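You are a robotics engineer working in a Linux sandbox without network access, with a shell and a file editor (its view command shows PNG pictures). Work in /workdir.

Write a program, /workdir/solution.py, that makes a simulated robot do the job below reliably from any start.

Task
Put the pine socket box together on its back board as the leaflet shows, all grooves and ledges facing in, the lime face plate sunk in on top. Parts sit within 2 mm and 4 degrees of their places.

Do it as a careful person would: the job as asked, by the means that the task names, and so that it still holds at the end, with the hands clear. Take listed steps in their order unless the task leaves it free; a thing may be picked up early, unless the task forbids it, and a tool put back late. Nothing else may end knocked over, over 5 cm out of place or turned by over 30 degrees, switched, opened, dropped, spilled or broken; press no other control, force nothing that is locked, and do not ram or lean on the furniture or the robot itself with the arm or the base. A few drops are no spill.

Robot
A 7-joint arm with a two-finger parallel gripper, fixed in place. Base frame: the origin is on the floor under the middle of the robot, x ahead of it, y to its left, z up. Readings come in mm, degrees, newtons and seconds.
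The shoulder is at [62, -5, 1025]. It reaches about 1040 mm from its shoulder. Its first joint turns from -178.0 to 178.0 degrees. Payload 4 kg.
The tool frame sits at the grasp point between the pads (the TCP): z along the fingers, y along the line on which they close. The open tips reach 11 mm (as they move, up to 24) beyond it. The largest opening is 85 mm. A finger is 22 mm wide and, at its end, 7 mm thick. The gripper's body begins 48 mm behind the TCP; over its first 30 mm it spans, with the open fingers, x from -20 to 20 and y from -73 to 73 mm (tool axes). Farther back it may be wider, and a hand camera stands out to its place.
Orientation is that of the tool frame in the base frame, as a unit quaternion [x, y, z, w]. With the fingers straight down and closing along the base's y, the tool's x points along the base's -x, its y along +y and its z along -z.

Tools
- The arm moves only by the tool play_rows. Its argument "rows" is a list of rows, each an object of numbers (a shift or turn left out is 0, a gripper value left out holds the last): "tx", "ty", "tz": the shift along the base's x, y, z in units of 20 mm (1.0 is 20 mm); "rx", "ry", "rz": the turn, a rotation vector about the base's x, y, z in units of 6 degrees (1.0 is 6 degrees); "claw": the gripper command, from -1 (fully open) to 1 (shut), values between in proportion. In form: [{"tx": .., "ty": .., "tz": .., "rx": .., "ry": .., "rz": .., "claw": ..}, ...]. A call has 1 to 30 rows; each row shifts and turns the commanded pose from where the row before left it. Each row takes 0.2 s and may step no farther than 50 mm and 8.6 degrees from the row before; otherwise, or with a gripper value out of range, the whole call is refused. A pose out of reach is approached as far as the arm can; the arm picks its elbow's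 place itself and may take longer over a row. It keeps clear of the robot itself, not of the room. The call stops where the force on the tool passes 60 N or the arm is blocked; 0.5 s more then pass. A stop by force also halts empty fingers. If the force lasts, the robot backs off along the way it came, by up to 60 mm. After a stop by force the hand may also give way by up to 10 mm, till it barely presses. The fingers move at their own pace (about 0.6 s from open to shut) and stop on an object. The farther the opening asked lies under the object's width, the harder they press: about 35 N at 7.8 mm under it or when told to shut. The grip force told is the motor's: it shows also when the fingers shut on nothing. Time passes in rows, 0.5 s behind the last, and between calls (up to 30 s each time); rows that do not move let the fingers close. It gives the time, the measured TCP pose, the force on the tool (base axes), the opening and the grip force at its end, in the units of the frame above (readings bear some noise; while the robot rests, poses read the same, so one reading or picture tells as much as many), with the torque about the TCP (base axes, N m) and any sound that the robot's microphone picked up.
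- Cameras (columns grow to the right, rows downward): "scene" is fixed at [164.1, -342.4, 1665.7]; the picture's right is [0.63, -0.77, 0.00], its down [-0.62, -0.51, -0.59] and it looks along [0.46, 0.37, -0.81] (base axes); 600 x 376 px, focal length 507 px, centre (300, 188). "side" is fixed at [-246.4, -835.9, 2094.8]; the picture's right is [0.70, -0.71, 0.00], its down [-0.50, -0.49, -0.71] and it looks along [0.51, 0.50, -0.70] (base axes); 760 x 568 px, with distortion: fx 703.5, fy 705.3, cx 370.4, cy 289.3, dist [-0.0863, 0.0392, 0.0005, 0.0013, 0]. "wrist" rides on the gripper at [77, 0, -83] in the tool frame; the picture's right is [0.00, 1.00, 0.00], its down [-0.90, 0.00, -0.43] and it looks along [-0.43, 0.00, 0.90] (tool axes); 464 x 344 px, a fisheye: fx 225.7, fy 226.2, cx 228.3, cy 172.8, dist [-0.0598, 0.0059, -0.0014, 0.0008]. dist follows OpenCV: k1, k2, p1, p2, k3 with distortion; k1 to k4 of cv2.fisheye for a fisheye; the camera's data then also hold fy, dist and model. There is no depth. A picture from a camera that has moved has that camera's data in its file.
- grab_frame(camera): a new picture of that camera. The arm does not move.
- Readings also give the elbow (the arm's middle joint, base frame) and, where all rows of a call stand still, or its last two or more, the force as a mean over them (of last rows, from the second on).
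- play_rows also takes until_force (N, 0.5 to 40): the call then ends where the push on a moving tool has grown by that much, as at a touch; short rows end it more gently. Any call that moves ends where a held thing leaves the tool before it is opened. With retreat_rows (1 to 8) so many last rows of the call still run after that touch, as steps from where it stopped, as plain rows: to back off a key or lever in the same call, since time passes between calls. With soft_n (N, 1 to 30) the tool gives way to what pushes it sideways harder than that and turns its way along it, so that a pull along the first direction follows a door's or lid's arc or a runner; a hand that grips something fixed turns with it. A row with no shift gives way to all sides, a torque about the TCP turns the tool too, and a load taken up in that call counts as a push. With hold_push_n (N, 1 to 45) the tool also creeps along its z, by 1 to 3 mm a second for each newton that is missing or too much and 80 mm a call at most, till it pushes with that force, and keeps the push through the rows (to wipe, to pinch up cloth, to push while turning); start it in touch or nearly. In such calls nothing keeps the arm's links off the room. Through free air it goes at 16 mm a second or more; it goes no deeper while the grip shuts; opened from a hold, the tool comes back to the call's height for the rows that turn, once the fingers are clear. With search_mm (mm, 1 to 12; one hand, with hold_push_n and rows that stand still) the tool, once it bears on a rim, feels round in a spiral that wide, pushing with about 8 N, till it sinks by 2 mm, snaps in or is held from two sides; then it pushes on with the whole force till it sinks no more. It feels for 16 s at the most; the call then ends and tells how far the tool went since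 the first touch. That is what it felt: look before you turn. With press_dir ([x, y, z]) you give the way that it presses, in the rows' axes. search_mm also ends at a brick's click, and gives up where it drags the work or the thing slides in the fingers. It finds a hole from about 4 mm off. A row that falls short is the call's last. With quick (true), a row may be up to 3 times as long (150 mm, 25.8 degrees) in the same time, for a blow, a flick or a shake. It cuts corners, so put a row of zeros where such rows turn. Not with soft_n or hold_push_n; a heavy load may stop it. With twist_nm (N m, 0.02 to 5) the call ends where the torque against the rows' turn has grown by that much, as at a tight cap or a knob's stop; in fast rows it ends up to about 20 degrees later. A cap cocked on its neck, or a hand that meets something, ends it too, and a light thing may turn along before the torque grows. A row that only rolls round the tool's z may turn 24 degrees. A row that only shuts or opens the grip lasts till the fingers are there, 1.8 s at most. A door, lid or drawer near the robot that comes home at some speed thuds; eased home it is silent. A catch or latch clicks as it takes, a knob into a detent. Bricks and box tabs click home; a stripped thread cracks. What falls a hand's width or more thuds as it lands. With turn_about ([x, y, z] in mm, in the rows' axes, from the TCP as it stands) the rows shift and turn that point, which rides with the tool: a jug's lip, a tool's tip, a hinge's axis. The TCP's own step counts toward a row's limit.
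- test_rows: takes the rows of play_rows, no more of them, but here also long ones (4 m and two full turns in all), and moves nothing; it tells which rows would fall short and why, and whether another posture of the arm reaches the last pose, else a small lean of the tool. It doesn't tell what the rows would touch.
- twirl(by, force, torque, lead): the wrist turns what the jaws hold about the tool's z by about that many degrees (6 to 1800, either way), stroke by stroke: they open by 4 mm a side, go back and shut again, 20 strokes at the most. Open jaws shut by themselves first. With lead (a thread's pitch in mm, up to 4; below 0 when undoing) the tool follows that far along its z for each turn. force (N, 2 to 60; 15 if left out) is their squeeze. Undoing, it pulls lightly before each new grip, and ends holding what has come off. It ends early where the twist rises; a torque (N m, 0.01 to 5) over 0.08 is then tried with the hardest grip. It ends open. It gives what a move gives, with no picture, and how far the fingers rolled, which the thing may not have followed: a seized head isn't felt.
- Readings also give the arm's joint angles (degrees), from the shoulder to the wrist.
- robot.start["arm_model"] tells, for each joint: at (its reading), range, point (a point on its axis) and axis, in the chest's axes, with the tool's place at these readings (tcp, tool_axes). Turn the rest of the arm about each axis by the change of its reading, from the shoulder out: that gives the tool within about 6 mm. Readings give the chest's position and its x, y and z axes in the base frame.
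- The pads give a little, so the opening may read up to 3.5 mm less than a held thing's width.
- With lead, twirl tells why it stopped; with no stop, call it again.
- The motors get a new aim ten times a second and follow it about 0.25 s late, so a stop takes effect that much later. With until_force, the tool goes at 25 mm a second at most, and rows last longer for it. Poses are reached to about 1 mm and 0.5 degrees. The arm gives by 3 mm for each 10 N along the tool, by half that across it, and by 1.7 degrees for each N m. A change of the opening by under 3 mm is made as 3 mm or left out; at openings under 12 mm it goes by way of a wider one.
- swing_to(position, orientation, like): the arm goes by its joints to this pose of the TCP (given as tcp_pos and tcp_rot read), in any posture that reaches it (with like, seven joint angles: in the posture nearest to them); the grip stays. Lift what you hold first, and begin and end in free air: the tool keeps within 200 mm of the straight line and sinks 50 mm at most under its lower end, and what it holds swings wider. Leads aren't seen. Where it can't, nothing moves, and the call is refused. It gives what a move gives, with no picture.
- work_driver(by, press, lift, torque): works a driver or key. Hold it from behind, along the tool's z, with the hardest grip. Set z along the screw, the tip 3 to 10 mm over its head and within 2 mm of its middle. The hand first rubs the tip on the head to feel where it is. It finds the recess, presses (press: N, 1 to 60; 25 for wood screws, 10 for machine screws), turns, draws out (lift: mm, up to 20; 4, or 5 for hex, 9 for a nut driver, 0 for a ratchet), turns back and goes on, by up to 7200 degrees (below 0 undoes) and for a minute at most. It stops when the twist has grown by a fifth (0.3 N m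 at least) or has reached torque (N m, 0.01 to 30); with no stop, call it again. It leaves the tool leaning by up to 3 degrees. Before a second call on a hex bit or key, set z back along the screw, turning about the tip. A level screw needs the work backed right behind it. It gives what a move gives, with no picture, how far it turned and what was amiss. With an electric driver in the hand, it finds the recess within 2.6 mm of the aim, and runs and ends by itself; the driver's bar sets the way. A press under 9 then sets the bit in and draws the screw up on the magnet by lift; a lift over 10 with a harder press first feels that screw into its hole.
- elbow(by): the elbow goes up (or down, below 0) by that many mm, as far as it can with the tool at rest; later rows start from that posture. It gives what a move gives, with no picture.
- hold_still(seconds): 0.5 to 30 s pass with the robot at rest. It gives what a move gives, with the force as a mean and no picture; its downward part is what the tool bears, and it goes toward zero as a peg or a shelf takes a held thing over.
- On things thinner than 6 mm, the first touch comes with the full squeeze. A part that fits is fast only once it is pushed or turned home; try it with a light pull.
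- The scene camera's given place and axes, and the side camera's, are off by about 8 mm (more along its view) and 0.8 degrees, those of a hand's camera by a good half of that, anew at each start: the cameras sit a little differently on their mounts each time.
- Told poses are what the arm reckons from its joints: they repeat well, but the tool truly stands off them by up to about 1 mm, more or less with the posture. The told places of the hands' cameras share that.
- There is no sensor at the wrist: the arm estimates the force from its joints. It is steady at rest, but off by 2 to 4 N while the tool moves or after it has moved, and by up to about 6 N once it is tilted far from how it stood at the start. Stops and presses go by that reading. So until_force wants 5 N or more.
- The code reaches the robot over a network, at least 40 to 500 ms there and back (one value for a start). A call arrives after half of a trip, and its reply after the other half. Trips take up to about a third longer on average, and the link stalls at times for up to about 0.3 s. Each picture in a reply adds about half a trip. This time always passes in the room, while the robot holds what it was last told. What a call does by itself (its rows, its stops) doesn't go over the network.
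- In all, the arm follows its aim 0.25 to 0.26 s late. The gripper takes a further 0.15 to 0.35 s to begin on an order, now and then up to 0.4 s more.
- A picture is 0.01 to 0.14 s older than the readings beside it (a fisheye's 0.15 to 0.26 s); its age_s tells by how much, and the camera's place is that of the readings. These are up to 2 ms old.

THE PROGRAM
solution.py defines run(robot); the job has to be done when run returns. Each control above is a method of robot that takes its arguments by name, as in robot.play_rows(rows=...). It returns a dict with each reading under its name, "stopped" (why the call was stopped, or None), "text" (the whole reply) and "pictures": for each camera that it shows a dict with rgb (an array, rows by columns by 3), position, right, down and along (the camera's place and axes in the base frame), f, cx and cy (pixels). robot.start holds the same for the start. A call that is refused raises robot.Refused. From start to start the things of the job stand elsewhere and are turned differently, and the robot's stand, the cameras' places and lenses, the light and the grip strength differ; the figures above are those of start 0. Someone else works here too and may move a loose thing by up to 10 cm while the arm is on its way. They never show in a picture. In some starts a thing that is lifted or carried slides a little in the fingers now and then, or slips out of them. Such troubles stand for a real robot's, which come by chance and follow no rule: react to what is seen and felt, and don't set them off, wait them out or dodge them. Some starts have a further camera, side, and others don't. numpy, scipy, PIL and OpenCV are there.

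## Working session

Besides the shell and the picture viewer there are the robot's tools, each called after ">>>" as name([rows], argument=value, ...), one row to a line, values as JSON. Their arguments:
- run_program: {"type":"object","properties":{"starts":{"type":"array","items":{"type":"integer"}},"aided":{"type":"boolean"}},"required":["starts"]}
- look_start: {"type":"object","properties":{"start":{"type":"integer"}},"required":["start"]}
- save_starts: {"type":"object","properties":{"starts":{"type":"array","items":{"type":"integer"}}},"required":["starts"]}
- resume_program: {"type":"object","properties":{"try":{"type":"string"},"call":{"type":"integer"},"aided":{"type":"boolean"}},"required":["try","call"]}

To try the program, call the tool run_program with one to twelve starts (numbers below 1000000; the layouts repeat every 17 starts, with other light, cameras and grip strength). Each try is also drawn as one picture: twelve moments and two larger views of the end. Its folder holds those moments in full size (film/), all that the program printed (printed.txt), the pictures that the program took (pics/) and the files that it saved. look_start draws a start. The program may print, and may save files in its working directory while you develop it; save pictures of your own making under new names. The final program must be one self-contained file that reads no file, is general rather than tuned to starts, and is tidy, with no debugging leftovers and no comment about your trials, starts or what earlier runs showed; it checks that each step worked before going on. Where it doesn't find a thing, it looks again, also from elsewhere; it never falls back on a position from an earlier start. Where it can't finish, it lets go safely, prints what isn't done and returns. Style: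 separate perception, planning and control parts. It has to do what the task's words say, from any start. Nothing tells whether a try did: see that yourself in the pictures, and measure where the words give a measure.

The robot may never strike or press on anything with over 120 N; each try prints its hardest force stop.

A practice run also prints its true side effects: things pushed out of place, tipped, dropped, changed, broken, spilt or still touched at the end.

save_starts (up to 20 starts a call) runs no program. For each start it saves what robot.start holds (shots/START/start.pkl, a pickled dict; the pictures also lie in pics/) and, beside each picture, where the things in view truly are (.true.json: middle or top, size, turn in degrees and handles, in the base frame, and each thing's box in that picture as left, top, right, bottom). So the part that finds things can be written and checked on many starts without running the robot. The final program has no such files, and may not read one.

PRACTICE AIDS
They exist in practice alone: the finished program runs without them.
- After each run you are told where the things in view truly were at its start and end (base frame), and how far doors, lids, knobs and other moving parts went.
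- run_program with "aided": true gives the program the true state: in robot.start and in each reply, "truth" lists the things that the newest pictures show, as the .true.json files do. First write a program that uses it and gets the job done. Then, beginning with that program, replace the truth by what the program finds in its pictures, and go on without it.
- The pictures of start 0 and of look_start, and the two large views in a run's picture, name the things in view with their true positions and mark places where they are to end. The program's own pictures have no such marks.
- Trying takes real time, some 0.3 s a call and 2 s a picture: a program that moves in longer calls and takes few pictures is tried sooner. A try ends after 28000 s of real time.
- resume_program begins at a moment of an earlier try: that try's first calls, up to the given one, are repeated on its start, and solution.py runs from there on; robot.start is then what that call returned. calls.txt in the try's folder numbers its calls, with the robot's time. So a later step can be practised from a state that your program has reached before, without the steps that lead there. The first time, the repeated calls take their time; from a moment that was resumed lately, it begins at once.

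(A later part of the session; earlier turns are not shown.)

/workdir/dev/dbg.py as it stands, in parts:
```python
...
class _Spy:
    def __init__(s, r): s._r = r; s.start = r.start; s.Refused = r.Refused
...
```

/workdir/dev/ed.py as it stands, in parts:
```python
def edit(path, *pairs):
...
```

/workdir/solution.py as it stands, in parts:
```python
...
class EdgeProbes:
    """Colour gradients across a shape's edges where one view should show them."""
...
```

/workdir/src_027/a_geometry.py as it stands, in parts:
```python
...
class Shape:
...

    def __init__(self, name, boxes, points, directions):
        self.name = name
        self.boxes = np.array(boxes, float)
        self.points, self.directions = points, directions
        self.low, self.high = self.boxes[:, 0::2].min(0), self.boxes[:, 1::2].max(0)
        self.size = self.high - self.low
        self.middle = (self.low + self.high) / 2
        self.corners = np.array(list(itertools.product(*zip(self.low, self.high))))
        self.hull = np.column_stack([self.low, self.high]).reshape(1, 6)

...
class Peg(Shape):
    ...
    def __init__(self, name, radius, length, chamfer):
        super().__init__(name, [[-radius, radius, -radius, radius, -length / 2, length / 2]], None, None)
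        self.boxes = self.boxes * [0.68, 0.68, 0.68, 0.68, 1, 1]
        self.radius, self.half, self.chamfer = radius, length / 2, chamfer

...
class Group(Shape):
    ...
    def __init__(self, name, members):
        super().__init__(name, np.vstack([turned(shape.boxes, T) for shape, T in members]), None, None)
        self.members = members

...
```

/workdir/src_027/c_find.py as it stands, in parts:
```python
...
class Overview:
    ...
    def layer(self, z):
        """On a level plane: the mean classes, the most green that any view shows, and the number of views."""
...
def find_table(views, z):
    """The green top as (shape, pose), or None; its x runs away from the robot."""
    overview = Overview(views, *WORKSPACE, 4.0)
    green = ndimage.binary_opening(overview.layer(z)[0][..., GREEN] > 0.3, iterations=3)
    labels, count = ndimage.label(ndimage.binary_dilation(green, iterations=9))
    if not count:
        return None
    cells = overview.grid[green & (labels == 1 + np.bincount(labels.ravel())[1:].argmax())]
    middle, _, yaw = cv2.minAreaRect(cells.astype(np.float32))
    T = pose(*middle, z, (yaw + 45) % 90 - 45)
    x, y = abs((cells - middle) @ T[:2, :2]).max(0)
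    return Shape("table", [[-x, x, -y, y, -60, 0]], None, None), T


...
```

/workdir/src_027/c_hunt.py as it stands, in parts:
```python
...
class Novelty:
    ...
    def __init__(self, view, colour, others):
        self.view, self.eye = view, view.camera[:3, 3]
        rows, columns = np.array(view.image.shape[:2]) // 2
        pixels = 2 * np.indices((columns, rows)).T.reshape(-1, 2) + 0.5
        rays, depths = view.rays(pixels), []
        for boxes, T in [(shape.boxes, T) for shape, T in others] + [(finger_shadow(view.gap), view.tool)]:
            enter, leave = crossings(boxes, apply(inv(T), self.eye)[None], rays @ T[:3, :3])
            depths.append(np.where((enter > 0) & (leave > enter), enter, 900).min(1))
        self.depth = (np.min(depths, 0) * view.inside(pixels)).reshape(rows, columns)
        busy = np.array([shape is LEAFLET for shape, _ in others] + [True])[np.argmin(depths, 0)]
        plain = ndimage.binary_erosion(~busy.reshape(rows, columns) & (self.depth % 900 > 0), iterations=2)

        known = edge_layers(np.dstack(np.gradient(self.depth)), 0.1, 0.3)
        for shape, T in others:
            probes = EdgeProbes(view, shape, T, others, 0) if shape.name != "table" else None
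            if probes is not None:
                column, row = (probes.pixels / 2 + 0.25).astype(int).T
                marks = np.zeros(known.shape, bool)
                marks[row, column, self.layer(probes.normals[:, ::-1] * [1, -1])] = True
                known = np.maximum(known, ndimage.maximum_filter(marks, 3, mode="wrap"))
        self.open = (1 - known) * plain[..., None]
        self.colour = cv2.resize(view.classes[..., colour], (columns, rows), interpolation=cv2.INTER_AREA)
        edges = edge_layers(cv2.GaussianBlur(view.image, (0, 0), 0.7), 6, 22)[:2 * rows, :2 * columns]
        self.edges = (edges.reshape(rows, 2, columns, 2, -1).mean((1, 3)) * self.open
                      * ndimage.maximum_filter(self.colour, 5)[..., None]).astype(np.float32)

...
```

```bash
cd /workdir && cat src/e_arm.py && sed -n 1,280p src/f_job.py
```

```text
# ======================================================================
# Control: the arm
# ======================================================================

SURVEY_HEIGHT = 1060.0


class Setback(Exception):
    """A step went wrong; it can be tried again."""


class Stuck(Exception):
    """The job can't be finished."""


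class Arm:
    """Moves the tool. Its aim is the pose at which the tool should come to rest after the last order."""

    def __init__(self, robot, planner):
        self.robot, self.planner = robot, planner
        self.reading = robot.start
        self.aim, self.rests = self.pose, 0
        self.hand_eye = HandEye()
        self.hand_eye.pairs.append((self.pose, View(robot.start["pictures"]["wrist"], self.hand_eye, self.gap).told))
        self.hand_eye.solve()

    @property
    def pose(self):
        T = pose(*self.reading["tcp_pos"])
        T[:3, :3] = Rotation.from_quat(self.reading["tcp_rot"]).as_matrix()
        return T

    @property
    def gap(self):
        return self.reading["finger_gap"]

    def rest(self, seconds):
        """Let the tool settle in free air. What it misses its aim by is averaged over the rests at one place."""
        self.reading = self.robot.hold_still(seconds=seconds)
        self.rests = min(self.rests + 1, 4)
        self.aim = between(self.aim, self.pose, 1 / self.rests)

    def view(self):
        """A picture from the hand camera."""
        self.rest(1.0)
        view = View(self.robot.grab_frame(camera="wrist")["pictures"]["wrist"], self.hand_eye, self.gap)
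        self.hand_eye.pairs.append((self.pose, view.told))
        return view

    def play(self, path, gap=None, **options):
        """Run through the poses of a path. Returns why the arm stopped early, or None."""
        for first in range(0, len(path), 30):
            poses = [self.aim] + path[first:first + 30]
            steps = [np.r_[(b - a)[:3, 3] / 20, untwist(b @ inv(a))[3:] / 6] for a, b in zip(poses, poses[1:])]
            rows = [dict(zip(("tx", "ty", "tz", "rx", "ry", "rz"), map(float, step))) for step in steps]
            if gap is not None:
                rows[0]["claw"] = float(np.clip(1 - gap / 42.5, -1, 1))
            self.reading = self.robot.play_rows(rows=rows, **options)
            self.aim = poses[-1]
            if norm(np.sum(steps, 0)) > 3:
                self.rests = 0
            stop = self.reading["stopped"] or ("out of reach" if "out of reach" in self.reading["text"] else None)
            if stop and "on the row's line" in stop:
                line = [between(a, b, t) for a, b in zip(poses, poses[1:]) for t in np.linspace(0, 1, 12)]
                self.aim = min(line, key=lambda T: norm(untwist(inv(T) @ self.pose)))
            elif stop or "hold_push_n" in options:
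                self.aim, self.rests = self.pose, 0
            if stop:
                return stop
        return None

    def travel(self, path, gap=None):
        """Run through a path in free air. The elbow wanders aside as the hand turns, so it is raised on the way."""
        for part in np.array_split(np.arange(len(path)), len(path) // 15 + 1):
            stop = self.play([path[k] for k in part], gap)
            if stop:
                return stop
            if norm(self.reading["elbow"] - self.planner.shoulder - self.planner.elbow(self.pose)) > 55:
                self.reading, self.rests = self.robot.elbow(by=150), 0
        return None

    def move(self, goal, step=20.0, **options):
        """Go straight to the goal."""
        return self.play(self.planner.path(self.aim, goal, step), **options)

    def rise(self, height, step=8.0):
        return self.move(self.planner.pulled_in(shifted(self.aim, z=height)), step)

    def home_in(self, goal):
        """Come down to a goal in free air, with a rest just before it."""
        self.move(shifted(goal, z=1.5), step=3.0)
        self.rest(0.5)
        self.move(goal)

    def ease(self):
        """Stop bearing down on what the tool has met."""
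        self.move(at_height(self.aim, self.pose[2, 3] + 0.3))

    def grip(self, gap):
        self.play([self.aim], gap)

    @property
    def turned_over(self):
        """Whether the upper arm or the wrist is bent the other way than the planner reckons with."""
        return min(self.reading["joint angles"][1], self.reading["joint angles"][5]) < 0

    def get_ready(self):
        """Open the hand and rise; bring the elbow up and the last joint to the middle of its range."""
        self.move(at_height(self.aim, SURVEY_HEIGHT), gap=85)
        start, turn = self.aim, -self.reading["joint angles"][6]
        count = int(abs(turn) / 8) + 1
        self.travel([start @ pose(yaw=-turn * (k + 1) / count) for k in range(count)])
        self.right_itself()

    def right_itself(self):
        """If the arm is turned over, go high up near the robot and swing into the usual posture there."""
        bearing = np.degrees(np.arctan2(*self.planner.wrist(self.aim)[1::-1]))
        for radius in (380, 340, 440):
            if not self.turned_over:
                return
            self.rise(SURVEY_HEIGHT - self.aim[2, 3], step=30)
            goal = pose(*self.planner.base, 0, bearing) @ tool_down(radius, 0, SURVEY_HEIGHT + 40, 180)
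            self.travel(self.planner.path(self.aim, goal, 30))
            with suppress(self.robot.Refused):
                self.reading = self.robot.swing_to(position=goal[:3, 3].tolist(),
                                                   orientation=Rotation.from_matrix(goal[:3, :3]).as_quat().tolist(),
                                                   like=[float(bearing), 10, 0, 90, 0, 80, 0])
                self.aim, self.rests = self.pose, 0


# ======================================================================
# Control: looking round
# ======================================================================

LIKELY = 0.5       # the likeness from which a thing counts as seen
SURE = 0.63        # the share of its edges that must show for a part to count as seated
PATIENCE = 3600.0  # seconds after which the job is given up
SURVEY_ARCS = ((520, 15, (44, 22, 0, -22, -44)), (580, 10, (-60, -35, -10, 10, 35, 60)))
CALIBRATION_LOOKS = (((40, -20, 170), 90), ((-20, -50, 190), 135), ((-60, 0, 150), 180),
                     ((20, 50, 155), 180), ((40, 20, 155), 270), ((-30, 40, 190), 240))
REVIEW_LOOKS = (((-70, 0, 150), (50, 0, 160)), ((-40, 70, 150), (30, -70, 150)))
SWEEPS = ((-40, 0), (-130, 70), (0, -70))
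KIT = {BLOCKS: 1, PLATES: 1, SIDES: 2, ENDS: 2}


class Scout:
    """Takes the hand and its camera about, and keeps the scene up to date."""

    def __init__(self, robot):
        self.scene = Scene()
        self.planner = Planner(robot.start, self.scene)
        self.arm = Arm(robot, self.planner)
        self.held, self.grip = None, None

    # ---- going and looking

    def check_grip(self):
        thing = self.held
        if thing and self.arm.gap < self.grip.width - 4:
            thing.put(thing.pose)
            thing.lost, self.held = True, None
            raise Setback(f"the {thing.kind.name} has left the fingers")

    def go(self, goal, gap=None):
        """Go to a pose in free air, round whatever is in the way."""
        arm = self.arm
        for _ in range(2):
            arm.right_itself()
            path = self.planner.route(arm.aim, goal, max(arm.gap, gap or 0), self.held)
            if path is None:
                raise Setback("there is no free way for the hand")
            stop = arm.travel(path, gap)
            self.check_grip()
            if not stop or stop == "out of reach" and norm(untwist(inv(goal) @ arm.pose)) < 15:
                return
            if not arm.turned_over:
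                break
        raise Setback(f"the arm was stopped: {stop}")

    def look(self, points, offset, yaw=None):
        """A list of one view of the points from about that offset; empty if the hand can't get there."""
        if self.arm.reading["time_s"] > PATIENCE:
            raise Stuck("the job takes too long")
        yaw = yaw_of(self.arm.aim) if yaw is None else yaw
        T = self.planner.viewpoint(np.reshape(points, (-1, 3)), np.array(offset), yaw, self.arm.gap)
        if T is not None:
            with suppress(Setback):
                self.go(T)
                return [self.arm.view()]
        return []

    def sweep(self, aside):
        """Views of the whole table, from points shifted that far from its middle line."""
        table, T = self.scene.table
        stations = apply(T, [(0, y, 0) for y in np.linspace(-1, 1, 5) * (table.high[1] - 110)])
        if norm(stations[0] - self.arm.aim[:3, 3]) > norm(stations[-1] - self.arm.aim[:3, 3]):
            stations = stations[::-1]
        return [view for point in stations for view in self.look(point, (*aside, 290), 180)]

    # ---- the first survey

    def survey(self):
        """Find the table, the leaflet, the board and the parts, and calibrate the hand camera on the board."""
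        scene, arm = self.scene, self.arm
        arm.get_ready()
        views = []
        for radius, pitch, bearings in SURVEY_ARCS:
            for bearing in bearings:
                station = pose(*self.planner.base, 0, bearing) @ tool_down(radius, 0, SURVEY_HEIGHT, 180)
                arm.travel(self.planner.path(arm.aim, station @ pose(pitch=pitch), 40))
                views.append(arm.view())
            arm.hand_eye.solve()
            scene.table = find_table(views, table_height(views))
            board = scene.table and find_board(Overview(views, *scene.region), scene.level)
            if board is not None:
                break
        else:
            raise Stuck("the back board was not found")
        scene.board = Thing(None, board)
        scene.leaflet = find_leaflet(Overview(views, *scene.region), scene.level)
        views += self.calibrate_on_board()
        scene.table = find_table(views, scene.board.pose[2, 3] - BOARD_HEIGHT)
        scene.leaflet = find_leaflet(Overview(views, *scene.region), scene.level) or scene.leaflet
        self.take_stock(views)

    def calibrate_on_board(self):
        board, views = self.scene.board, []
        for lift in (0, 25):
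            for offset, yaw in CALIBRATION_LOOKS:
                views += self.look(board.pose[:3, 3], offset + lift * UP, yaw)
            fit = calibrate(self.arm.hand_eye, board.pose, views, False)
            board.put(fit.pose)
            if fit.support > 0.75:
                board.put(calibrate(self.arm.hand_eye, at_height(fit.pose, self.feel_board()), views, True).pose)
                return views
        raise Stuck("the back board could not be measured")

    def feel_board(self):
        """The height of the board's face, felt with the shut fingers."""
        arm, (x, y, z) = self.arm, self.scene.board.pose[:3, 3]
        touch = tool_down(x, y, z + tip_reach(0), 180)
        self.go(shifted(touch, z=60), gap=0)
        arm.move(shifted(touch, z=8), step=6, until_force=10)
        if arm.move(shifted(touch, z=-9), step=1, until_force=6) and abs(arm.pose[2, 3] - touch[2, 3]) < 4:
            z = arm.pose[2, 3] - tip_reach(0)
        arm.rise(50)
        arm.grip(85)
        return z

    def take_stock(self, views):
        """Find every part that is not yet known, looking from further places while some are missing."""
        def missing(kind):
            return KIT[kind] - sum(thing.kind is kind for thing in self.scene.things)

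        for aside in SWEEPS:
            views = views + self.sweep(aside)
            for kind in filter(missing, KIT):
                for score, T in self.find(kind, kind.faces[0], views, self.scene.region, missing(kind)):
                    if score > LIKELY:
                        self.scene.enter(Thing(kind, T))
            if not any(map(missing, KIT)):
                return
            views = []

    # ---- finding things again

    def find(self, kind, face, views, region, count=1, but=()):
        """(likeness, pose) of up to count things of a kind that lie that way up on the table within the region."""
        rest, turns = self.scene.resting(kind, face), HALF_TURNS[1:2] * kind.handed
        return find_things(kind, rest, views, region, self.scene.bodies(but), count, turns)[:count]

    def spot(self, thing, views, radius):
        """Look for a loose thing in the views, round where it was and the same way up. Returns whether it is there."""
        kind, middle, face = thing.kind, thing.pose[:2, 3], face_of(thing.pose)
        score, T = best_fit(kind, thing.pose, views, self.scene.bodies(but=[thing]), span=3.0)
        if face is not None and kind is not DOWELS and thing.pose[2, 3] < self.scene.resting(kind, face)[2, 3] + 2:
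            radius += kind.shape.high.max()
            for rival, at in self.find(kind, face, views, (middle - radius, middle + radius), but=[thing]):
                if rival > score + 0.03:
                    score, T = rival, nearest_alike(at, thing.pose)
        if score > LIKELY:
            thing.put(T)
        return score > LIKELY

    def leads(self, thing):
        """Points on the table where a lost thing may be: where it was, then where sweeps of the table suggest it."""
        kind = thing.kind
        yield thing.pose[:2, 3]
        for aside in SWEEPS[:2]:
            views = self.sweep(aside)
            matches = [match for face in FACES[:3] for match in self.find(kind, face, views, self.scene.region, 2)]
            for _, T in sorted(matches, key=lambda match: -match[0])[:2]:
                yield T[:2, 3]

    def seek(self, thing):
        """Find a thing that is not where it was, however it lies, by views from all round."""
        kind, scene = thing.kind, self.scene
        offset = (90, 0, 125 + kind.shape.size[0] / 3)
        thing.lost = True
        self.arm.grip(85)
        for point in self.leads(thing):
            views = []
            for first, needed in ((45, 0.65), (0, 0.55)):
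                middle = np.r_[point, scene.level]
                for bearing in range(first, 360, 90):
                    views += self.look(middle + 15 * UP, apply(pose(yaw=bearing), offset))
                for other in scene.neighbours(kind, point):
                    other.lost = not self.spot(other, views, 10)
                merit, T = find_fallen(kind, views, scene.bodies([thing]) + [scene.table], middle, 140,
                                       scene.sockets(thing))
                if merit > needed and (len(views) > 4 or norm(T[:2, 3] - point) < 50):
                    thing.lost = thing.inspected = False
                    return thing.put(T if kind.handed else nearest_alike(T, thing.pose))
                point = T[:2, 3] if merit > 0.35 else point
        raise Stuck(f"the {kind.name} was not found again")

    def inspect(self, thing):
        """Look at a part from both of its sides, to tell which way its grooves and ledge face."""
        kind = thing.kind
        for _ in range(3 * (kind.handed and not thing.inspected)):
            ends = apply(thing.pose, kind.shape.corners)
            across = unit(np.cross(UP, thing.pose[:3, np.argmin(abs(thing.pose[2, :2]) - [0.5, 0])]))
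            views = [view for side in (1, -1) for view in self.look(ends, 80 * side * across + 165 * UP)]
            if self.spot(thing, views, 30):
                thing.inspected = True
                return thing.put(best_fit(kind, thing.pose, views, self.scene.bodies([thing]), HALF_TURNS[1:], 2.0)[1])
            self.seek(thing)

    def track_box(self, views, but=()):
        """Follow the board, which has some play in its jig, by all that shows of the box."""
        board, others = self.scene.board, [(t.kind.shape, t.pose) for t in but]
        fit = fit_pose(self.scene.box(but), board.pose, views, (1, 1, 0.3, 0.05, 0.05, 1), others)
        if fit.support > LIKELY:
            board.put(at_height(fit.pose, board.pose[2, 3]))

    def in_seat(self, thing, views):
        """Whether the views show a newly mounted part in its seat, and the right way round."""
        kind, others = thing.kind, self.scene.bodies(but=[thing])
        matches = []
        for turn, span, lead in ((pose(), None, 0.0), (pose(), (4, 4, 6, 0, 0, 0), 0.1),
                                 (pose(yaw=180), None, 0.05))[:2 + kind.handed]:
            fit = fit_pose(kind.shape, thing.pose @ turn, views, (1.5,) * 6, others, span)
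            matches.append((fit.support - lead, fit.pose))
        score, T = max(matches, key=lambda match: match[0])
        off = untwist(inv(thing.pose) @ T)
        return score > (LIKELY if thing.presses else SURE) and norm(off[:3]) < 2 and norm(off[3:]) < 4

    def still_there(self, thing, views):
        """Whether a part that was mounted before is still in its seat, as far as the views can show it."""
        fit = fit_pose(thing.kind.shape, thing.pose, views, (0.7,) * 6, self.scene.bodies(but=[thing]))
        return fit.count < 30 * len(views) or fit.support > (SURE if thing.kind is DOWELS else LIKELY)

    def review(self, newest):
        """Look at the box from two sides. Parts that further views don't show in their seats either count as lost."""
        scene, views = self.scene, []
        doubtful, corners = scene.mounted(), apply(scene.board.pose, scene.box().corners)
        for offsets in REVIEW_LOOKS:
            views += [view for offset in offsets for view in self.look(corners, offset, 180)]
            if len(views) > 1:
                self.track_box(views, but=[newest])
                doubtful = [t for t in doubtful if not (self.in_seat if t is newest else self.still_there)(t, views)]
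            if not doubtful:
                return
        for thing in doubtful if len(views) > 1 else [newest]:
            thing.put(thing.pose)
            thing.lost = True


# ======================================================================
# Control: handling the parts
# ======================================================================

PROBES = [(0, 0), (0, 0)] + [(radius * np.cos(2.4 * k), radius * np.sin(2.4 * k))
                             for k, radius in enumerate(np.linspace(0.8, 2.0, 14))]


class Job(Scout):
    """Mounts the parts one by one, checks each and recovers from setbacks."""

    # ---- taking and letting go

    def measure_hold(self, view, felt=False):
        """Find how the held part sits between the pads: about where it was, or lower if it has slid.

        One view can't tell how low an upright dowel hangs; felt says that a touch has told it.
        """
        thing = self.held
        self.check_grip()
        shape, T, others = thing.kind.shape, view.tool @ thing.local, self.scene.bodies(but=[thing])
        closing, upward = np.round(abs(thing.local[1, :3])), abs(T[2, :3])
        sigma = np.r_[np.where(closing, 0.5, 1.5), np.where(closing, 2, 0.7)]
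        if felt:
            sigma *= np.r_[1, 1, 0.02, np.full(3, 1 if self.grip.low else 0.1)]
        fit = fit_pose(shape, T, [view], sigma, others)
        if not felt:
            span = np.r_[(2 + 6 * upward) * (1 - closing), 9 * closing]
            slid = fit_pose(shape, shifted(T, z=-6), [view], sigma, others, span)
            if slid.support > fit.support + 0.08 - 0.1 * max(0, norm((fit.pose - T)[:2, 3]) - 0.8):
                fit = slid
        if fit.support > 0.4:
            thing.put(inv(view.tool) @ fit.pose, self.arm)

    def felt_at(self, z):
        """Correct the held part's height by a touch."""
        self.held.put(inv(self.arm.pose) @ at_height(self.held.pose, z), self.arm)

    def approach(self, thing, goal):
        """Bring the open fingers just over a part, following it if it has been moved. Returns the transfer."""
```

```bash
cd /workdir && sed -n 281,540p src/f_job.py
```

```text
        landmark = thing.carrier or thing
        distances = [Planner.HOVER, 28]
        for _ in range(10):
            plan = self.planner.toward(thing, goal, self.arm.aim)
            if plan is None:
                self.drag(thing)
                raise Setback(f"the {thing.kind.name} had no room for the fingers")
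            if not distances:
                return plan
            before = landmark.pose
            self.go(plan.before(distances.pop(0)), plan.grip.opening)
            if not self.spot(landmark, [self.arm.view()], 30):
                self.seek(landmark)
            if norm(untwist(inv(before) @ landmark.pose)[:5 if landmark.kind is DOWELS else 6]) > 8:
                distances = [Planner.HOVER, 28]
                thing.inspected = False
                self.inspect(thing)
        raise Setback(f"the {thing.kind.name} does not stay where it is seen")

    def touch(self, T, depth, force):
        """Come down with the shut fingers to a pose, and on by that depth or till they press with that force."""
        self.go(shifted(T, z=40), gap=0)
        if not self.arm.move(shifted(T, z=6), step=4, until_force=8):
            self.arm.move(shifted(T, z=-depth), step=1.5, until_force=force)

    def drag(self, thing):
        """Slide a thing, with the fingertips on top of it, to where it has more room."""
        arm, plan = self.arm, self.planner.dragging(thing)
        if plan is None:
            raise Stuck(f"the {thing.kind.name} can't be taken from where it is")
        T, shift = plan
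        self.touch(T, 8, 6)
        arm.move(shifted(arm.aim, *shift), step=3, hold_push_n=7, press_dir=[0, 0, -1])
        thing.put(shifted(thing.pose, *shift))
        thing.lost = True

    def pick(self, plan):
        arm, thing, name = self.arm, plan.thing, plan.thing.kind.name
        self.go(plan.before(28), plan.grip.opening)
        if arm.move(plan.before(4), step=5, until_force=8):
            raise Setback(f"the fingers met something on their way to the {name}")
        if plan.grip.low:
            arm.home_in(plan.before(2.5))
            arm.move(plan.before(-3), step=0.7, until_force=5)
            arm.ease()
        else:
            arm.home_in(plan.pick)
        arm.grip(0)
        if abs(arm.gap - plan.grip.width) > 3:
            arm.grip(plan.grip.opening)
            thing.misses += 1
            thing.lost = thing.misses > 1
            raise Setback(f"the fingers missed the {name}")
        hold = inv(plan.grip.tool)
        hold[[0, 2], 3] = (inv(arm.pose) @ thing.pose)[[0, 2], 3]
        self.held, self.grip = thing, plan.grip
        thing.put(hold, arm)
        for step in (3, 7):
            arm.rise(14, step)
            self.check_grip()
        if thing.kind is not DOWELS or plan.grip.low:
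            self.measure_hold(arm.view())

    def release(self):
        """Take the load off the fingers, open them and rise."""
        arm, thing = self.arm, self.held
        arm.ease()
        thing.put(thing.pose)
        self.held = None
        arm.grip(arm.gap + LET_GO)
        arm.rise(30)

    def tool_for(self, goal, height=0.0):
        """The tool's pose that has the held part that high over the goal."""
        return shifted(goal @ inv(self.held.local), z=height)

    def height_over(self, goal):
        return self.held.pose[2, 3] - goal[2, 3]

    def lower(self, goal, force=6):
        """Lower the held part till it bears on something. Returns how high over the goal it is then."""
        drop = self.height_over(goal) + 7
        self.arm.move(shifted(self.arm.aim, z=-drop), step=max(1.5, drop / 28), until_force=force)
        self.check_grip()
        return self.height_over(goal)

    def set_down(self, goal):
        for height in (25, 8):
            self.go(self.tool_for(goal, height))
            self.measure_hold(self.arm.view())
        self.arm.move(self.tool_for(goal, 6))
        thing = self.held
        self.lower(goal)
        self.felt_at(goal[2, 3])
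        self.release()
        thing.put(thing.kind.shape.resting(levelled(thing.pose), self.scene.level))
        thing.inspected = False
        back = self.planner.pulled_in(self.arm.aim @ pose(z=-50))
        if self.planner.clearance([back], self.arm.gap, self.scene.obstacles()) > 8:
            self.arm.move(back, step=10)

    # ---- putting a part in

    def enter_straight(self, goal):
        """Lower the held part. Returns whether it has gone in; then it must not be lifted, for it may bind."""
        arm, entry = self.arm, self.held.kind.entry
        arm.home_in(self.tool_for(goal, entry + 3))
        touches = 0
        while self.height_over(goal) > entry - 4.5:
            if touches == 2:
                self.felt_at(goal[2, 3] + entry)
                return False
            touches += bool(arm.move(shifted(arm.aim, z=-8), step=0.8, until_force=5 + 2 * touches))
            self.check_grip()
        for force in (6, 10, 16):
            if self.lower(goal, force) < 2.5:
                break
        return True

    def enter_tilted(self, goal):
        """Work the plate into its recess. Returns whether it has sunk in."""
        arm = self.arm
        stages = [self.tool_for(goal @ T) for T in corner_first(PLATE)]
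        arm.move(shifted(stages[0], z=3), step=3)
        arm.home_in(stages[0])
        arm.play([between(a, b, t) for a, b in zip(stages, stages[1:]) for t in (1 / 3, 2 / 3, 1, 1)], until_force=10)
        self.check_grip()
        return self.lower(goal) < 1.6 and tilt_of(self.held.pose) < 1.5

    def gauge(self, seat):
        """Measure the held dowel by a touch and a view over the bare board; behind its tip, a hole would mislead."""
        spot = self.planner.bare_spot(self.held, self.scene.board.pose @ seat, self.arm.gap)
        self.go(self.tool_for(spot, 16))
        self.lower(spot, 5)
        self.felt_at(spot[2, 3])
        self.arm.rise(14, step=4)
        view = self.arm.view()
        self.measure_hold(view, felt=True)
        self.track_box([view], but=[self.held])

    def line_up(self, seat, height):
        """Hold the part that high over the box, and measure how they stand to each other."""
        self.go(self.tool_for(self.scene.board.pose @ seat, self.held.kind.entry + height))
        view = self.arm.view()
        if self.held.kind is not DOWELS:
            self.measure_hold(view)
        self.track_box([view], but=[self.held])

    def insert(self, seat):
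        """Bring the held part into its seat, given in the board's frame; where it meets a rim, try a little aside."""
        kind = self.held.kind
        enter = self.enter_tilted if kind is PLATES else self.enter_straight
        if kind is not DOWELS:
            self.line_up(seat, 25)
        for tries, (x, y) in enumerate(PROBES):
            if kind is DOWELS and tries % 4 == 0:
                self.gauge(seat)
            self.line_up(seat, 9)
            goal = self.scene.board.pose @ seat @ pose(x, y)
            if enter(goal):
                return
            self.arm.rise(kind.entry + 9 - self.height_over(goal), step=2)
        raise Setback(f"the {kind.name} does not go in")

    def press_home(self, thing, seat):
        """Push a part that has entered a seat all the way in, with the shut fingers."""
        arm, kind = self.arm, thing.kind
        height = (thing.pose - self.scene.board.pose @ kind.seats[seat])[2, 3]
        plan = self.planner.pressing(thing) if height > 0.8 else None
        if plan is not None:
            self.touch(plan, height + 8, 18)
            arm.rise(45)
            arm.grip(85)
        thing.presses += 1
        thing.put(kind.seats[seat], self.scene.board, seat)
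        self.review(thing)

    # ---- the steps of the job

    def mount(self, kind):
        """Take one part of a kind to its seat, with new grips on the way if need be, and check it there."""
        scene = self.scene
        if not scene.loose(kind):
            self.take_stock([])
        if not scene.loose(kind):
            raise Stuck(f"a {kind.name} is missing")
        while scene.lost():
            thing = scene.lost()[0]
            self.seek(thing)
            if scene.seat_entered(thing) is not None and thing.presses < 2:
                return self.press_home(thing, scene.seat_entered(thing))
        for thing in scene.loose(kind):
            self.inspect(thing)
        thing, seat = self.planner.next_mount(kind, self.arm.aim)
        for _ in range(6):
            plan = self.approach(thing, scene.board.pose @ kind.seats[seat])
            local = inv(scene.board.pose) @ plan.goal
            self.pick(plan)
            if plan.final:
                self.insert(local)
                self.release()
                thing.put(kind.seats[seat], scene.board, seat)
                return self.review(thing)
            self.set_down(plan.goal)
            self.inspect(thing)
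        raise Setback(f"the {kind.name} could not be turned for its seat")

    def free_hand(self):
        """After a setback: put down what is still held, and rise clear."""
        arm, thing = self.arm, self.held
        if thing:
            arm.rise(35, step=4)
            self.check_grip()
            goal = self.planner.parking(thing)
            if goal is not None:
                self.set_down(goal)
            else:
                self.lower(thing.kind.shape.resting(thing.pose, self.scene.level))
                self.release()
        arm.rise(max(self.scene.level + 130 - arm.pose[2, 3], 5), step=6)

    def assemble(self):
        self.survey()
        scene, shaken = self.scene, False
        for _ in range(24):
            try:
                if shaken:
                    self.free_hand()
                    shaken = False
                kind = next(filter(scene.empty_seats, STEPS), None)
                if kind is None:
                    return self.go(self.planner.pulled_in(shifted(self.arm.aim, z=60)))
                self.mount(kind)
            except Setback as trouble:
                print(f"Trying again: {trouble}.")
                shaken = True
        raise Stuck("there were too many setbacks")

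    def give_up(self):
        if self.scene.board is not None:
            for _ in range(3):
                with suppress(Setback):
                    return self.free_hand()
        self.arm.grip(85)


def run(robot):
    job = Job(robot)
    try:
        job.assemble()
    except (Stuck, Setback, robot.Refused) as trouble:
        job.give_up()
        left = [f"{len(job.scene.empty_seats(kind))} x {kind.name}" for kind in STEPS if job.scene.empty_seats(kind)]
        print(f"Not finished: {trouble}. Not mounted: {', '.join(left) or 'nothing'}.")
```

```bash
cd /workdir && cp -r src src_028 && cd dev && cat ed.py && python3 - <<'E'
from ed import edit
edit('src/a_geometry.py',
 ('''    def __init__(self, name, boxes, points, directions):
        self.name = name''','''    def __init__(self, name, boxes, points=np.zeros((0, 3)), directions=np.zeros((0, 3))):
        self.name = name'''),
 ('-length / 2, length / 2]], None, None)','-length / 2, length / 2]])'),
 ('for shape, T in members]), None, None)','for shape, T in members]))'))
edit('src/c_find.py',('[[-x, x, -y, y, -60, 0]], None, None), T','[[-x, x, -y, y, -60, 0]]), T'))
edit('src/c_hunt.py',('''            probes = EdgeProbes(view, shape, T, others, 0) if shape.name != "table" else None
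            if probes is not None:
                column, row = (probes.pixels / 2 + 0.25).astype(int).T
                marks = np.zeros(known.shape, bool)
                marks[row, column, self.layer(probes.normals[:, ::-1] * [1, -1])] = True
                known = np.maximum(known, ndimage.maximum_filter(marks, 3, mode="wrap"))
''','''            probes = EdgeProbes(view, shape, T, others, 0)
            column, row = (probes.pixels / 2 + 0.25).astype(int).T
            marks = np.zeros(known.shape, bool)
            marks[row, column, self.layer(probes.normals[:, ::-1] * [1, -1])] = True
            known = np.maximum(known, ndimage.maximum_filter(marks, 3, mode="wrap"))
'''))
E
cd .. && cat src/*.py > solution.py && python3 -m py_compile solution.py && awk 'length>120' solution.py; python3 -m pyflakes solution.py 2>&1 | head; grep -n "None, None" solution.py; ls dev; ls; cat dev/dbg.py
```

```text
def edit(path, *pairs):
    path='/workdir/'+path; s=open(path).read()
    for old,new in pairs:
        if isinstance(old,tuple):
            a=s.index(old[0]); b=s.index(old[1],a) if old[1] else len(s); s=s[:a]+new+s[b:]
        else:
            assert s.count(old)==1,(s.count(old),old); s=s.replace(old,new)
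    open(path,'w').write(s)
python3.13: No module named pyflakes
1627:        self.held, self.grip = None, None
b.sh
base.py
crop.py
d1.py
d2.py
dbg.py
e1.py
e10.py
e2.py
e28.py
e3.py
e4.py
e5.py
e6.py
e7.py
e8.py
e9.py
ed.py
ev.sh
geo.py
geo2.py
h1.py
lib.py
m1.py
m10.py
m11.py
m12.py
m13.py
m14.py
m2.py
m3.py
m4.py
m5.py
m6.py
m7.py
m8.py
m9.py
mont.py
mount0.pkl
p1.py
p2.py
p3.py
s1.py
s2.py
s3.py
s4.py
show.py
sum.py
t1.py
t2.py
t3.py
t4.py
vis0.py
z.py
zo.py
__pycache__
dev
dump.py
pics
runs
shots
solution.py
src
src_017
src_022
src_027
src_028
start0
tmp


import pickle as _pk, time as _time, traceback as _tb
import warnings; warnings.filterwarnings("ignore", message="Gimbal")
np.set_printoptions(precision=2, suppress=True, linewidth=200)
_OUT = open("log.txt", "w", buffering=1)
_Q = open('q.txt', 'w', buffering=1)
def log(*a): print(*a, file=_OUT)
def P4(T): return np.r_[T[:3, 3], Rotation.from_matrix(T[:3, :3]).as_euler('ZYX', degrees=True)]
_S = dict(n=0, tag='', truth=None, job=None, calls=0, known={}, t=0)
CHAOS, SPARE, LIMIT, _T0 = {}, True, 1500, _time.time()
class _Spy:
    def __init__(s, r): s._r = r; s.start = r.start; s.Refused = r.Refused
    def __getattr__(s, k):
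        f = getattr(s._r, k)
        def g(**kw):
            job = _S['job']
            if _time.time() - _T0 > LIMIT: raise Exception('dev time limit')
            if k == 'play_rows' and job.held is not None and CHAOS.get(job.held.kind.name) and job.arm.gap > 3 and 'until_force' not in kw and 'claw' not in kw['rows'][0] \
                    and _S.setdefault('drops', {}).get(job.held.kind.name, 0) < CHAOS[job.held.kind.name][1] and not _S.get('spare', {}).get(id(job.held)) \
                    and sum(r_['tz'] for r_ in kw['rows']) < 0.3 + 3 * (len(kw['rows']) > 5) and _RNG.random() < CHAOS[job.held.kind.name][0] * (len(kw['rows']) + 2) / 10:
                n = _RNG.integers(len(kw['rows']) + 1); gap = job.arm.gap; _S['drops'][job.held.kind.name] = _S['drops'].get(job.held.kind.name, 0) + 1
                _S.setdefault('spare', {})[id(job.held)] = SPARE
                if n: f(rows=kw['rows'][:n])
                f(rows=[dict(claw=1 - (gap + 6) / 42.5)]); r = f(rows=[dict(claw=1.0)]); r['stopped'] = 'the held thing left the tool'; _S['calls'] += 2 + (n > 0); _S['last'] = r
                log(f"!! CHAOS {job.held.kind.name} in {_S['tag']} gap {r['finger_gap']}"); return r
            r = f(**kw); _S['calls'] += 1; _S['last'] = r; _S['t'] = r.get('time_s', _S['t'])
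            if k in ('play_rows','elbow','swing_to'): print(_S['calls'], k, _S['tag'], np.round(r['joint angles']), np.round(r['elbow']), np.round(r['tcp_pos']), file=_Q)
            if k == 'elbow': _S['elbows'] = _S.get('elbows', 0) + 1
            if 'joint angles' in r: _S['q3'] = max(_S.get('q3', 0), abs(r['joint angles'][2]))
            if k == 'play_rows':
                extra = [l for l in r['text'].split('\n')[9:] if not l.startswith(('chest', 'joints', 'stopped in', 'elbow')) and l.strip()]
                opt = {a: b for a, b in kw.items() if a != 'rows'}
                if r['stopped'] or extra or opt: log(f"    #{_S['calls']} t={r['time_s']:.0f} {len(kw['rows'])} {opt} p={np.array(r['tcp_pos'])} F={np.array(r['wrist_force'])} gap={r['finger_gap']} {(r['stopped'] or '')[:110]}", str(extra)[:260] if extra else '')
            return r
        return g
_view0 = Arm.view
def _view(self):
    v = _view0(self); r = _S['last']; data = r["pictures"]["wrist"]; h = self.hand_eye
    v.n = _S['n']; _S['n'] += 1; tr = r.get('truth'); tr = tr['things'] if isinstance(tr, dict) else tr
    _S['truth'] = tr; sc = _S['job'].scene
    with open('views.pkl', 'ab') as f:
        _pk.dump(dict(n=v.n, name=_S['tag'], pic=data, gap=self.gap, tool=self.pose, he=(h.offset, h.mount, h.correction), truth=tr, call=_S['calls'],
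                      board=sc.board and sc.board.pose, things=[(t.kind.name, t.pose, t.seat, t is _S['job'].held) for t in sc.things], leaflet=sc.leaflet), f)
    cv2.imwrite(f"v{v.n:03d}_{_S['tag']}.jpg", data['rgb'][:, :, ::-1])
    return v
Arm.view = _view
def _true(thing):
    name = {'face plate': 'lime face plate'}.get(thing.kind.name, thing.kind.name)
    c = [t for t in _S['truth'] or [] if t['name'] == name]
    if not c: return ''
    t = min(c, key=lambda t: norm(np.array(t['centre']) - thing.pose[:3, 3]))
    return f"| true-mine {np.array(t['centre']) - thing.pose[:3, 3]} yaw {wrap(t['yaw'] - (90 if name == 'end piece' else 0) - yaw_of(thing.pose)):.1f} tilt {t.get('tilt')}"
def _wrap(cls, name, before=None, after=None, tag=True):
    f = getattr(cls, name, None)
    if f is None: return
    def g(self, *a, **k):
        old = _S['tag']
        if tag: _S['tag'] = name
        b = before(self, *a, **k) if before else None
        try: r = f(self, *a, **k)
        finally: _S['tag'] = old
        if after: after(self, r, b, *a, **k)
        return r
    setattr(cls, name, g)
_fit0 = fit_pose
_FITS = []
def fit_pose(*a, **k):
    f = _fit0(*a, **k); _FITS.append(f); return f
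_ft0 = find_things
def find_things(kind, rest, views, *a):
    r = _ft0(kind, rest, views, *a)
    if r: log(f'    find {kind.name} z{rest[2,3]:.0f} v{views[-1].n}x{len(views)}', ' '.join(f'{s:.2f}@{P4(T)[[0,1,3]].round(1)}' for s, T in r[:3]))
    return r
_job0 = Job.__init__
def _job(self, robot): global _RNG; _RNG = np.random.default_rng(int(abs(sum(robot.start['joint angles'])) * 10)); _S['job'] = self; _job0(self, _Spy(robot))
Job.__init__ = _job
_wrap(Job, 'survey', after=lambda s, r, b: log('survey', P4(s.scene.board.pose), untwist(s.arm.hand_eye.correction), [(t.kind.name, P4(t.pose)[[0, 1, 3]].round()) for t in s.scene.things if t.kind is not DOWELS]))
_wrap(Job, 'mount', before=lambda s, k: log(f"MOUNT {k.name} #{_S['calls']} t={_S['t']:.0f} q={np.round(s.arm.reading['joint angles'])}"))
_wrap(Job, 'spot', before=lambda s, t, *a: t.pose, after=lambda s, r, b, t, *a: log(f'  spot {t.kind.name} {r} moved {P4(inv(b) @ t.pose)[[0,1,2,3]]}', _true(t)), tag=False)
_wrap(Job, 'seek', before=lambda s, t: log(f"  SEEK {t.kind.name} #{_S['calls']} v{_S['n']}"), after=lambda s, r, b, t: log('  FOUND', P4(t.pose), _true(t)))
_ff0 = find_fallen
def find_fallen(kind, views, others, point, radius, sockets):
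    r = _ff0(kind, views, others, point, radius, sockets)
    with open('hunts.pkl', 'ab') as f: _pk.dump(dict(kind=kind.name, ns=[v.n for v in views], others=[(s.name, s.boxes, T) for s, T in others], point=point, sockets=sockets, result=r), f)
    log(f'    hunt {kind.name} v{views[0].n}x{len(views)} {r[0]:.2f}', r[1] is not None and P4(r[1]), r[1] is not None and _true(Thing(kind, r[1]))); return r
_wrap(Job, 'press_home', before=lambda s, t, seat: log('  PRESS', P4(inv(s.scene.board.pose @ t.kind.seats[seat]) @ t.pose)))
MOVES = {}
def _move(s, thing, goal):
    t = thing.carrier or thing; n = t.kind.name
    if _RNG.random() < MOVES.get(n, 0) and not _S.setdefault('moved', {}).get(n) and not s.scene.propped(t) or (n == 'face plate' and _RNG.random() < MOVES.get(n, 0)):
        for _ in range(200):
            T = shifted(t.pose @ pose(yaw=_RNG.uniform(-25, 25)), *apply(pose(yaw=_RNG.uniform(0, 360)), (_RNG.uniform(40, 100), 0, 0)))
            old = t.pose; t.put(T)
            if (n == 'face plate' or Solids([(t.kind.shape.hull, T)]).gap_to(s.scene.solids([t])) > 15) and np.all(abs(apply(inv(s.scene.table[1]) @ T, t.kind.shape.corners))[:, :2] < s.scene.table[0].high[:2]) and norm(T[:2, 3] - s.planner.base) < 660:
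                _S['moved'][n] = 1; log('!! CHAOS move', n, P4(old), P4(T)); return
            t.put(old)
TOPPLE = {}
def _topple(s, kind):
    if not TOPPLE.get(kind.name): return
    TOPPLE[kind.name] -= 1; opts = []
    for t in s.scene.loose(kind):
        for side in (1, -1):
            for yaw in (0, 180):
                T = tool_down(*apply(t.pose, (0, side * 20, 0))[:2], s.scene.level + 54, yaw_of(t.pose) + yaw)
                E = shifted(T, *(-side * 36 * t.pose[:3, 1]))
                if np.isfinite(s.planner.station_cost(T, 0, 50, s.scene.obstacles()) + s.planner.strain(E)): opts.append((t, T, E))
    if not opts: return
    t, T, E = opts[_RNG.integers(len(opts))]; log('!! CHAOS topple', kind.name, P4(t.pose))
    s.go(shifted(T, z=50), gap=0); s.arm.move(T, step=8); s.arm.move(E, step=4); s.arm.rise(60); t.lost = True
_wrap(Job, 'mount', before=_topple)
_wrap(Job, 'drag', before=lambda s, t: log('  DRAG', P4(t.pose)), after=lambda s, r, b, t: log('  DRAGGED to', P4(t.pose)))
_wrap(Arm, 'right_itself', before=lambda s: s.turned_over and log('  RIGHTING', np.round(s.reading['joint angles'])), tag=False)
_wrap(Job, 'inspect'); _wrap(Job, 'approach', before=_move); _wrap(Job, 'insert'); _wrap(Job, 'set_down', before=lambda s, T: log('  SETDOWN', P4(T)))
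_wrap(Job, 'pick', before=lambda s, p: log(f"  pick #{_S['calls']} cost {p.cost:.1f} w{p.grip.width:.0f}/{p.grip.opening:.0f} low {p.grip.low} final {p.final} at {P4(p.pick @ pose(pitch=180))}"))
_wrap(Job, 'measure_hold', before=lambda s, v, **k: (s.held.local, len(_FITS)), after=lambda s, r, b, v, **k: log(f'  hold v{v.n}', ' '.join(f'{untwist(v.tool[:3,:3].T.shape and inv(b[0]) @ inv(v.tool) @ f.pose)} {f.support:.2f}/{f.count}' for f in _FITS[b[1]:][-2:]), _true(s.held)), tag=False)
_wrap(Job, 'track_box', before=lambda s, *a, **k: s.scene.board.pose, after=lambda s, r, b, *a, **k: log(f'  box {P4(inv(b) @ s.scene.board.pose)[:4]} {_FITS[-1].support:.2f}/{_FITS[-1].count}'), tag=False)
_wrap(Arm, 'home_in', after=lambda s, r, b, g: log('  home_in err', untwist(s.pose @ inv(g))[3:], (s.pose - g)[:3, 3]), tag=False)
_wrap(Job, 'release', before=lambda s: log('  release', P4(inv(s.scene.board.pose) @ s.held.pose), np.array(s.arm.reading['wrist_force'])))
_wrap(Job, 'review', after=lambda s, r, b, t: s.scene.lost() and log('!! UNSEATED', [t.kind.name for t in s.scene.lost()]))
_wrap(Job, 'gauge'); _wrap(Job, 'felt_at', before=lambda s, z: log(f'  felt {z - s.held.pose[2, 3]:.2f}'), tag=False)
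_wrap(Job, 'still_there', after=lambda s, r, b, t, v: _FITS[-1].count and log(f'  still {t.kind.name} {r} {_FITS[-1].support:.2f}/{_FITS[-1].count}'), tag=False)
_wrap(Job, 'in_seat', before=lambda s, t, v: len(_FITS), after=lambda s, r, b, t, v: log(f'  seated {r} v{v[-1].n} {untwist(inv(t.pose) @ _FITS[b].pose)}', ' '.join(f'{f.support:.2f}/{f.count}' for f in _FITS[b:]), _true(t)), tag=False)
_wrap(Job, 'enter_straight', after=lambda s, r, b, g: log('  lower', r, P4(inv(g) @ s.held.pose)), tag=False)
_wrap(Job, 'enter_tilted', after=lambda s, r, b, g: log('  lower', r, P4(inv(g) @ s.held.pose)), tag=False)
_wrap(Job, 'free_hand', before=lambda s: log(f"  RECOVER #{_S['calls']} held {s.held and s.held.kind.name} gap {s.arm.gap}", s.held and P4(inv(s.scene.board.pose) @ s.held.pose)))
_wrap(Job, 'feel_board', before=lambda s: s.scene.board.pose[2, 3], after=lambda s, r, b: log(f'  FELT {r:.2f} seen {b:.2f}'))
_wrap(Job, 'lower', after=lambda s, r, b, g, *a, **k: log('  down', round(r, 1), P4(inv(g) @ s.held.pose)), tag=False)
for _E in (Setback, Stuck):
    def _init(self, *a, _n=_E.__name__): Exception.__init__(self, *a); log(f"!! {_n} #{_S['calls']} v{_S['n']} t={_S['t']:.0f}", *a)
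    _E.__init__ = _init
_run0 = run
def run(robot):
    t0 = _time.time()
    try: _run0(robot)
    except Exception: log('!! EXC', _tb.format_exc()); print('EXC')
    log(f"END calls {_S['calls']} views {_S['n']} t={_S['t']:.0f} real {_time.time()-t0:.0f} cpu {_time.process_time():.0f} elb {_S.get('elbows')} q3 {_S.get('q3'):.0f}")
```

```bash
cd /workdir && cat dev/base.py | head -40; ls runs | tail -3; ls runs/028* | head; sed -n 1,40p dev/h1.py
```

```text
import pickle
import numpy as np
import cv2
from scipy.spatial.transform import Rotation as Rot

DOWN = np.diag([-1.0, 1.0, -1.0])
def rz(a): return Rot.from_euler('z', a, degrees=True).as_matrix()
def ry(a): return Rot.from_euler('y', a, degrees=True).as_matrix()
def rx(a): return Rot.from_euler('x', a, degrees=True).as_matrix()
CAM_P = np.array([77.6, -2.0, -83.0])
CAM_A = np.array([-0.4306, 0, 0.9026])

class Arm:
    def __init__(s, robot):
        s.robot = robot; s.last = robot.start; s.log = []; s.truth = {}
        s.note(robot.start)
    def note(s, r):
        s.last = r
        return r
    @property
    def p(s): return np.array(s.last['tcp_pos'], float)
    @property
    def R(s): return Rot.from_quat(s.last['tcp_rot']).as_matrix()
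    def rows(s, p, R=None, claw=None, step=40., turn=8., p0=None, R0=None):
        p0 = s.p if p0 is None else p0; R0 = s.R if R0 is None else R0
        d = np.array(p, float) - p0
        rv = np.zeros(3) if R is None else Rot.from_matrix(R @ R0.T).as_rotvec(degrees=True)
        n = int(max(1, np.ceil(np.linalg.norm(d) / step), np.ceil(np.linalg.norm(rv) / turn)))
        row = dict(tx=d[0]/n/20, ty=d[1]/n/20, tz=d[2]/n/20, rx=rv[0]/n/6, ry=rv[1]/n/6, rz=rv[2]/n/6)
        row = {k: float(v) for k, v in row.items()}
        if claw is not None: row['claw'] = claw
        return [dict(row) for _ in range(n)]
    def play(s, rows, **k):
        for i in range(0, len(rows), 30):
            r = s.note(s.robot.play_rows(rows=rows[i:i+30], **k))
            if r['stopped']: print('STOP', r['stopped']); break
        return r
    def move(s, p, R=None, claw=None, step=40., **k):
        return s.play(s.rows(p, R, claw, step), **k)
    def snap(s, name, cam='wrist'):
028_start79
028_start80
028_start81
runs/028_start69:
calls.txt
film
film.png
hunts.pkl
log.txt
pics
printed.txt
q.txt
solution.py
from lib import *
import time
K={k.name:k for k in (BLOCKS,DOWELS,SIDES,ENDS,PLATES)}
def setup(run,ns):
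    E=entries(run); V=[]
    for n in ns:
        e=E[n]; h=HandEye(); h.offset,h.mount,h.correction=e['he']; v=View(e['pic'],h,e['gap']); v.n=n; v.name=e['name']; v.truth=e['truth']; V.append(v)
    return E,V
if __name__=='__main__':
  for run,ns,idx,pt in (('017_start53',(33,34,35),None,(664,80)),('017_start53',(39,40,41),None,(754,84))):
    E,V=setup(run,ns); e=E[ns[-1]]; b=e['board']; level=b[2,3]-15
    th=[(K[t[0]].shape,t[1]) for t in e['things'] if not (t[0]=='dowel' and t[1][2,3]>775)]
    others=th+[(BOARD,b),(JIG,b),(Shape('table',[[-218,218,-474,474,-60,0]],None,None),pose(b[0,3]-4,b[1,3]+110,level))]+[(LEAFLET,T) for T in e['leaflet']]
    t0=time.time(); H=Hunt(DOWELS,V,others); t1=time.time(); P=H.proposals(np.r_[pt,level],130,5); t2=time.time()
    print(t1-t0,t2-t1)
    for T in P: print(P4(T),H.scores(T[None],0),H.scores(T[None],1))
    print([t['centre'] for t in e['truth'] if t['name']=='dowel'])
    m,T=find_fallen(DOWELS,V,others,np.r_[pt,level],130,[b@s for s in DOWELS.seats]); print(m,T is not None and P4(T))
    if ns[0]==33: ims=[np.dstack([(1-N.open.mean(2))*200,N.edges.max(2)*255,N.edges.max(2)*255]).astype(np.uint8).repeat(2,0).repeat(2,1) for N in H.novelties]+[v.image.astype(np.uint8)[:,:,::-1] for v in V]
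  mont('../tmp/a.png',ims,3)
```

```bash
cd /workdir/dev && cat lib.py | head -20; sed -i 's/,None,None)/)/' h1.py && python3 h1.py 2>&1 | tail -20
```

```text
import sys, pickle, glob
_src = ''.join(open(f).read() for f in sorted(glob.glob('/workdir/src/*.py')))
open('/workdir/tmp/sol_all.py', 'w').write(_src)
sys.path.insert(0, '/workdir/tmp')
from sol_all import *
import warnings; warnings.filterwarnings("ignore", message="Gimbal")
np.set_printoptions(precision=2, suppress=True, linewidth=200)
def P4(T): return np.r_[T[:3, 3], Rotation.from_matrix(T[:3, :3]).as_euler('ZYX', degrees=True)]
def entries(run):
    L = []
    with open(f'/workdir/runs/{run}/views.pkl', 'rb') as f:
        while True:
            try: L.append(pickle.load(f))
            except EOFError: return L
def load(run, last=True):
    L = entries(run); h = HandEye(); h.offset, h.mount, h.correction = L[-1]['he']; V = []
    for e in L:
        v = View(e['pic'], h, e['gap']); v.name = e['name']; v.n = e['n']; v.truth = e['truth']; v.read = e['tool']; V.append(v)
    return V
def overlay(v, items, S=2, col=None):
2.479278802871704 4.541650056838989
[660.49  78.15 767.51  69.91   2.57  10.34] [0.3] [0.53]
[659.57  77.07 756.11 158.48   3.24   2.33] [0.3] [0.53]
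[661.76  78.25 764.32 163.92  -2.14   2.6 ] [0.24] [0.49]
[[542.0, 108.0, 759.0], [659.0, 78.0, 755.0], [688.0, -36.0, 761.0], [687.0, 84.0, 761.0]]
0.7485265547947105 [659.73  78.42 754.5  165.47  -0.     0.  ]
2.1698617935180664 4.654160976409912
[751.69  84.14 760.94  43.97   3.33   2.88] [0.29] [0.44]
[753.59  84.25 770.13  50.37  -0.94  -1.67] [0.21] [0.37]
[[542.0, 108.0, 759.0], [753.0, 85.0, 761.0], [688.0, -36.0, 761.0], [687.0, 84.0, 761.0]]
0.8213776928612654 [753.48  84.52 761.4   89.88  -0.78  -2.94]
```

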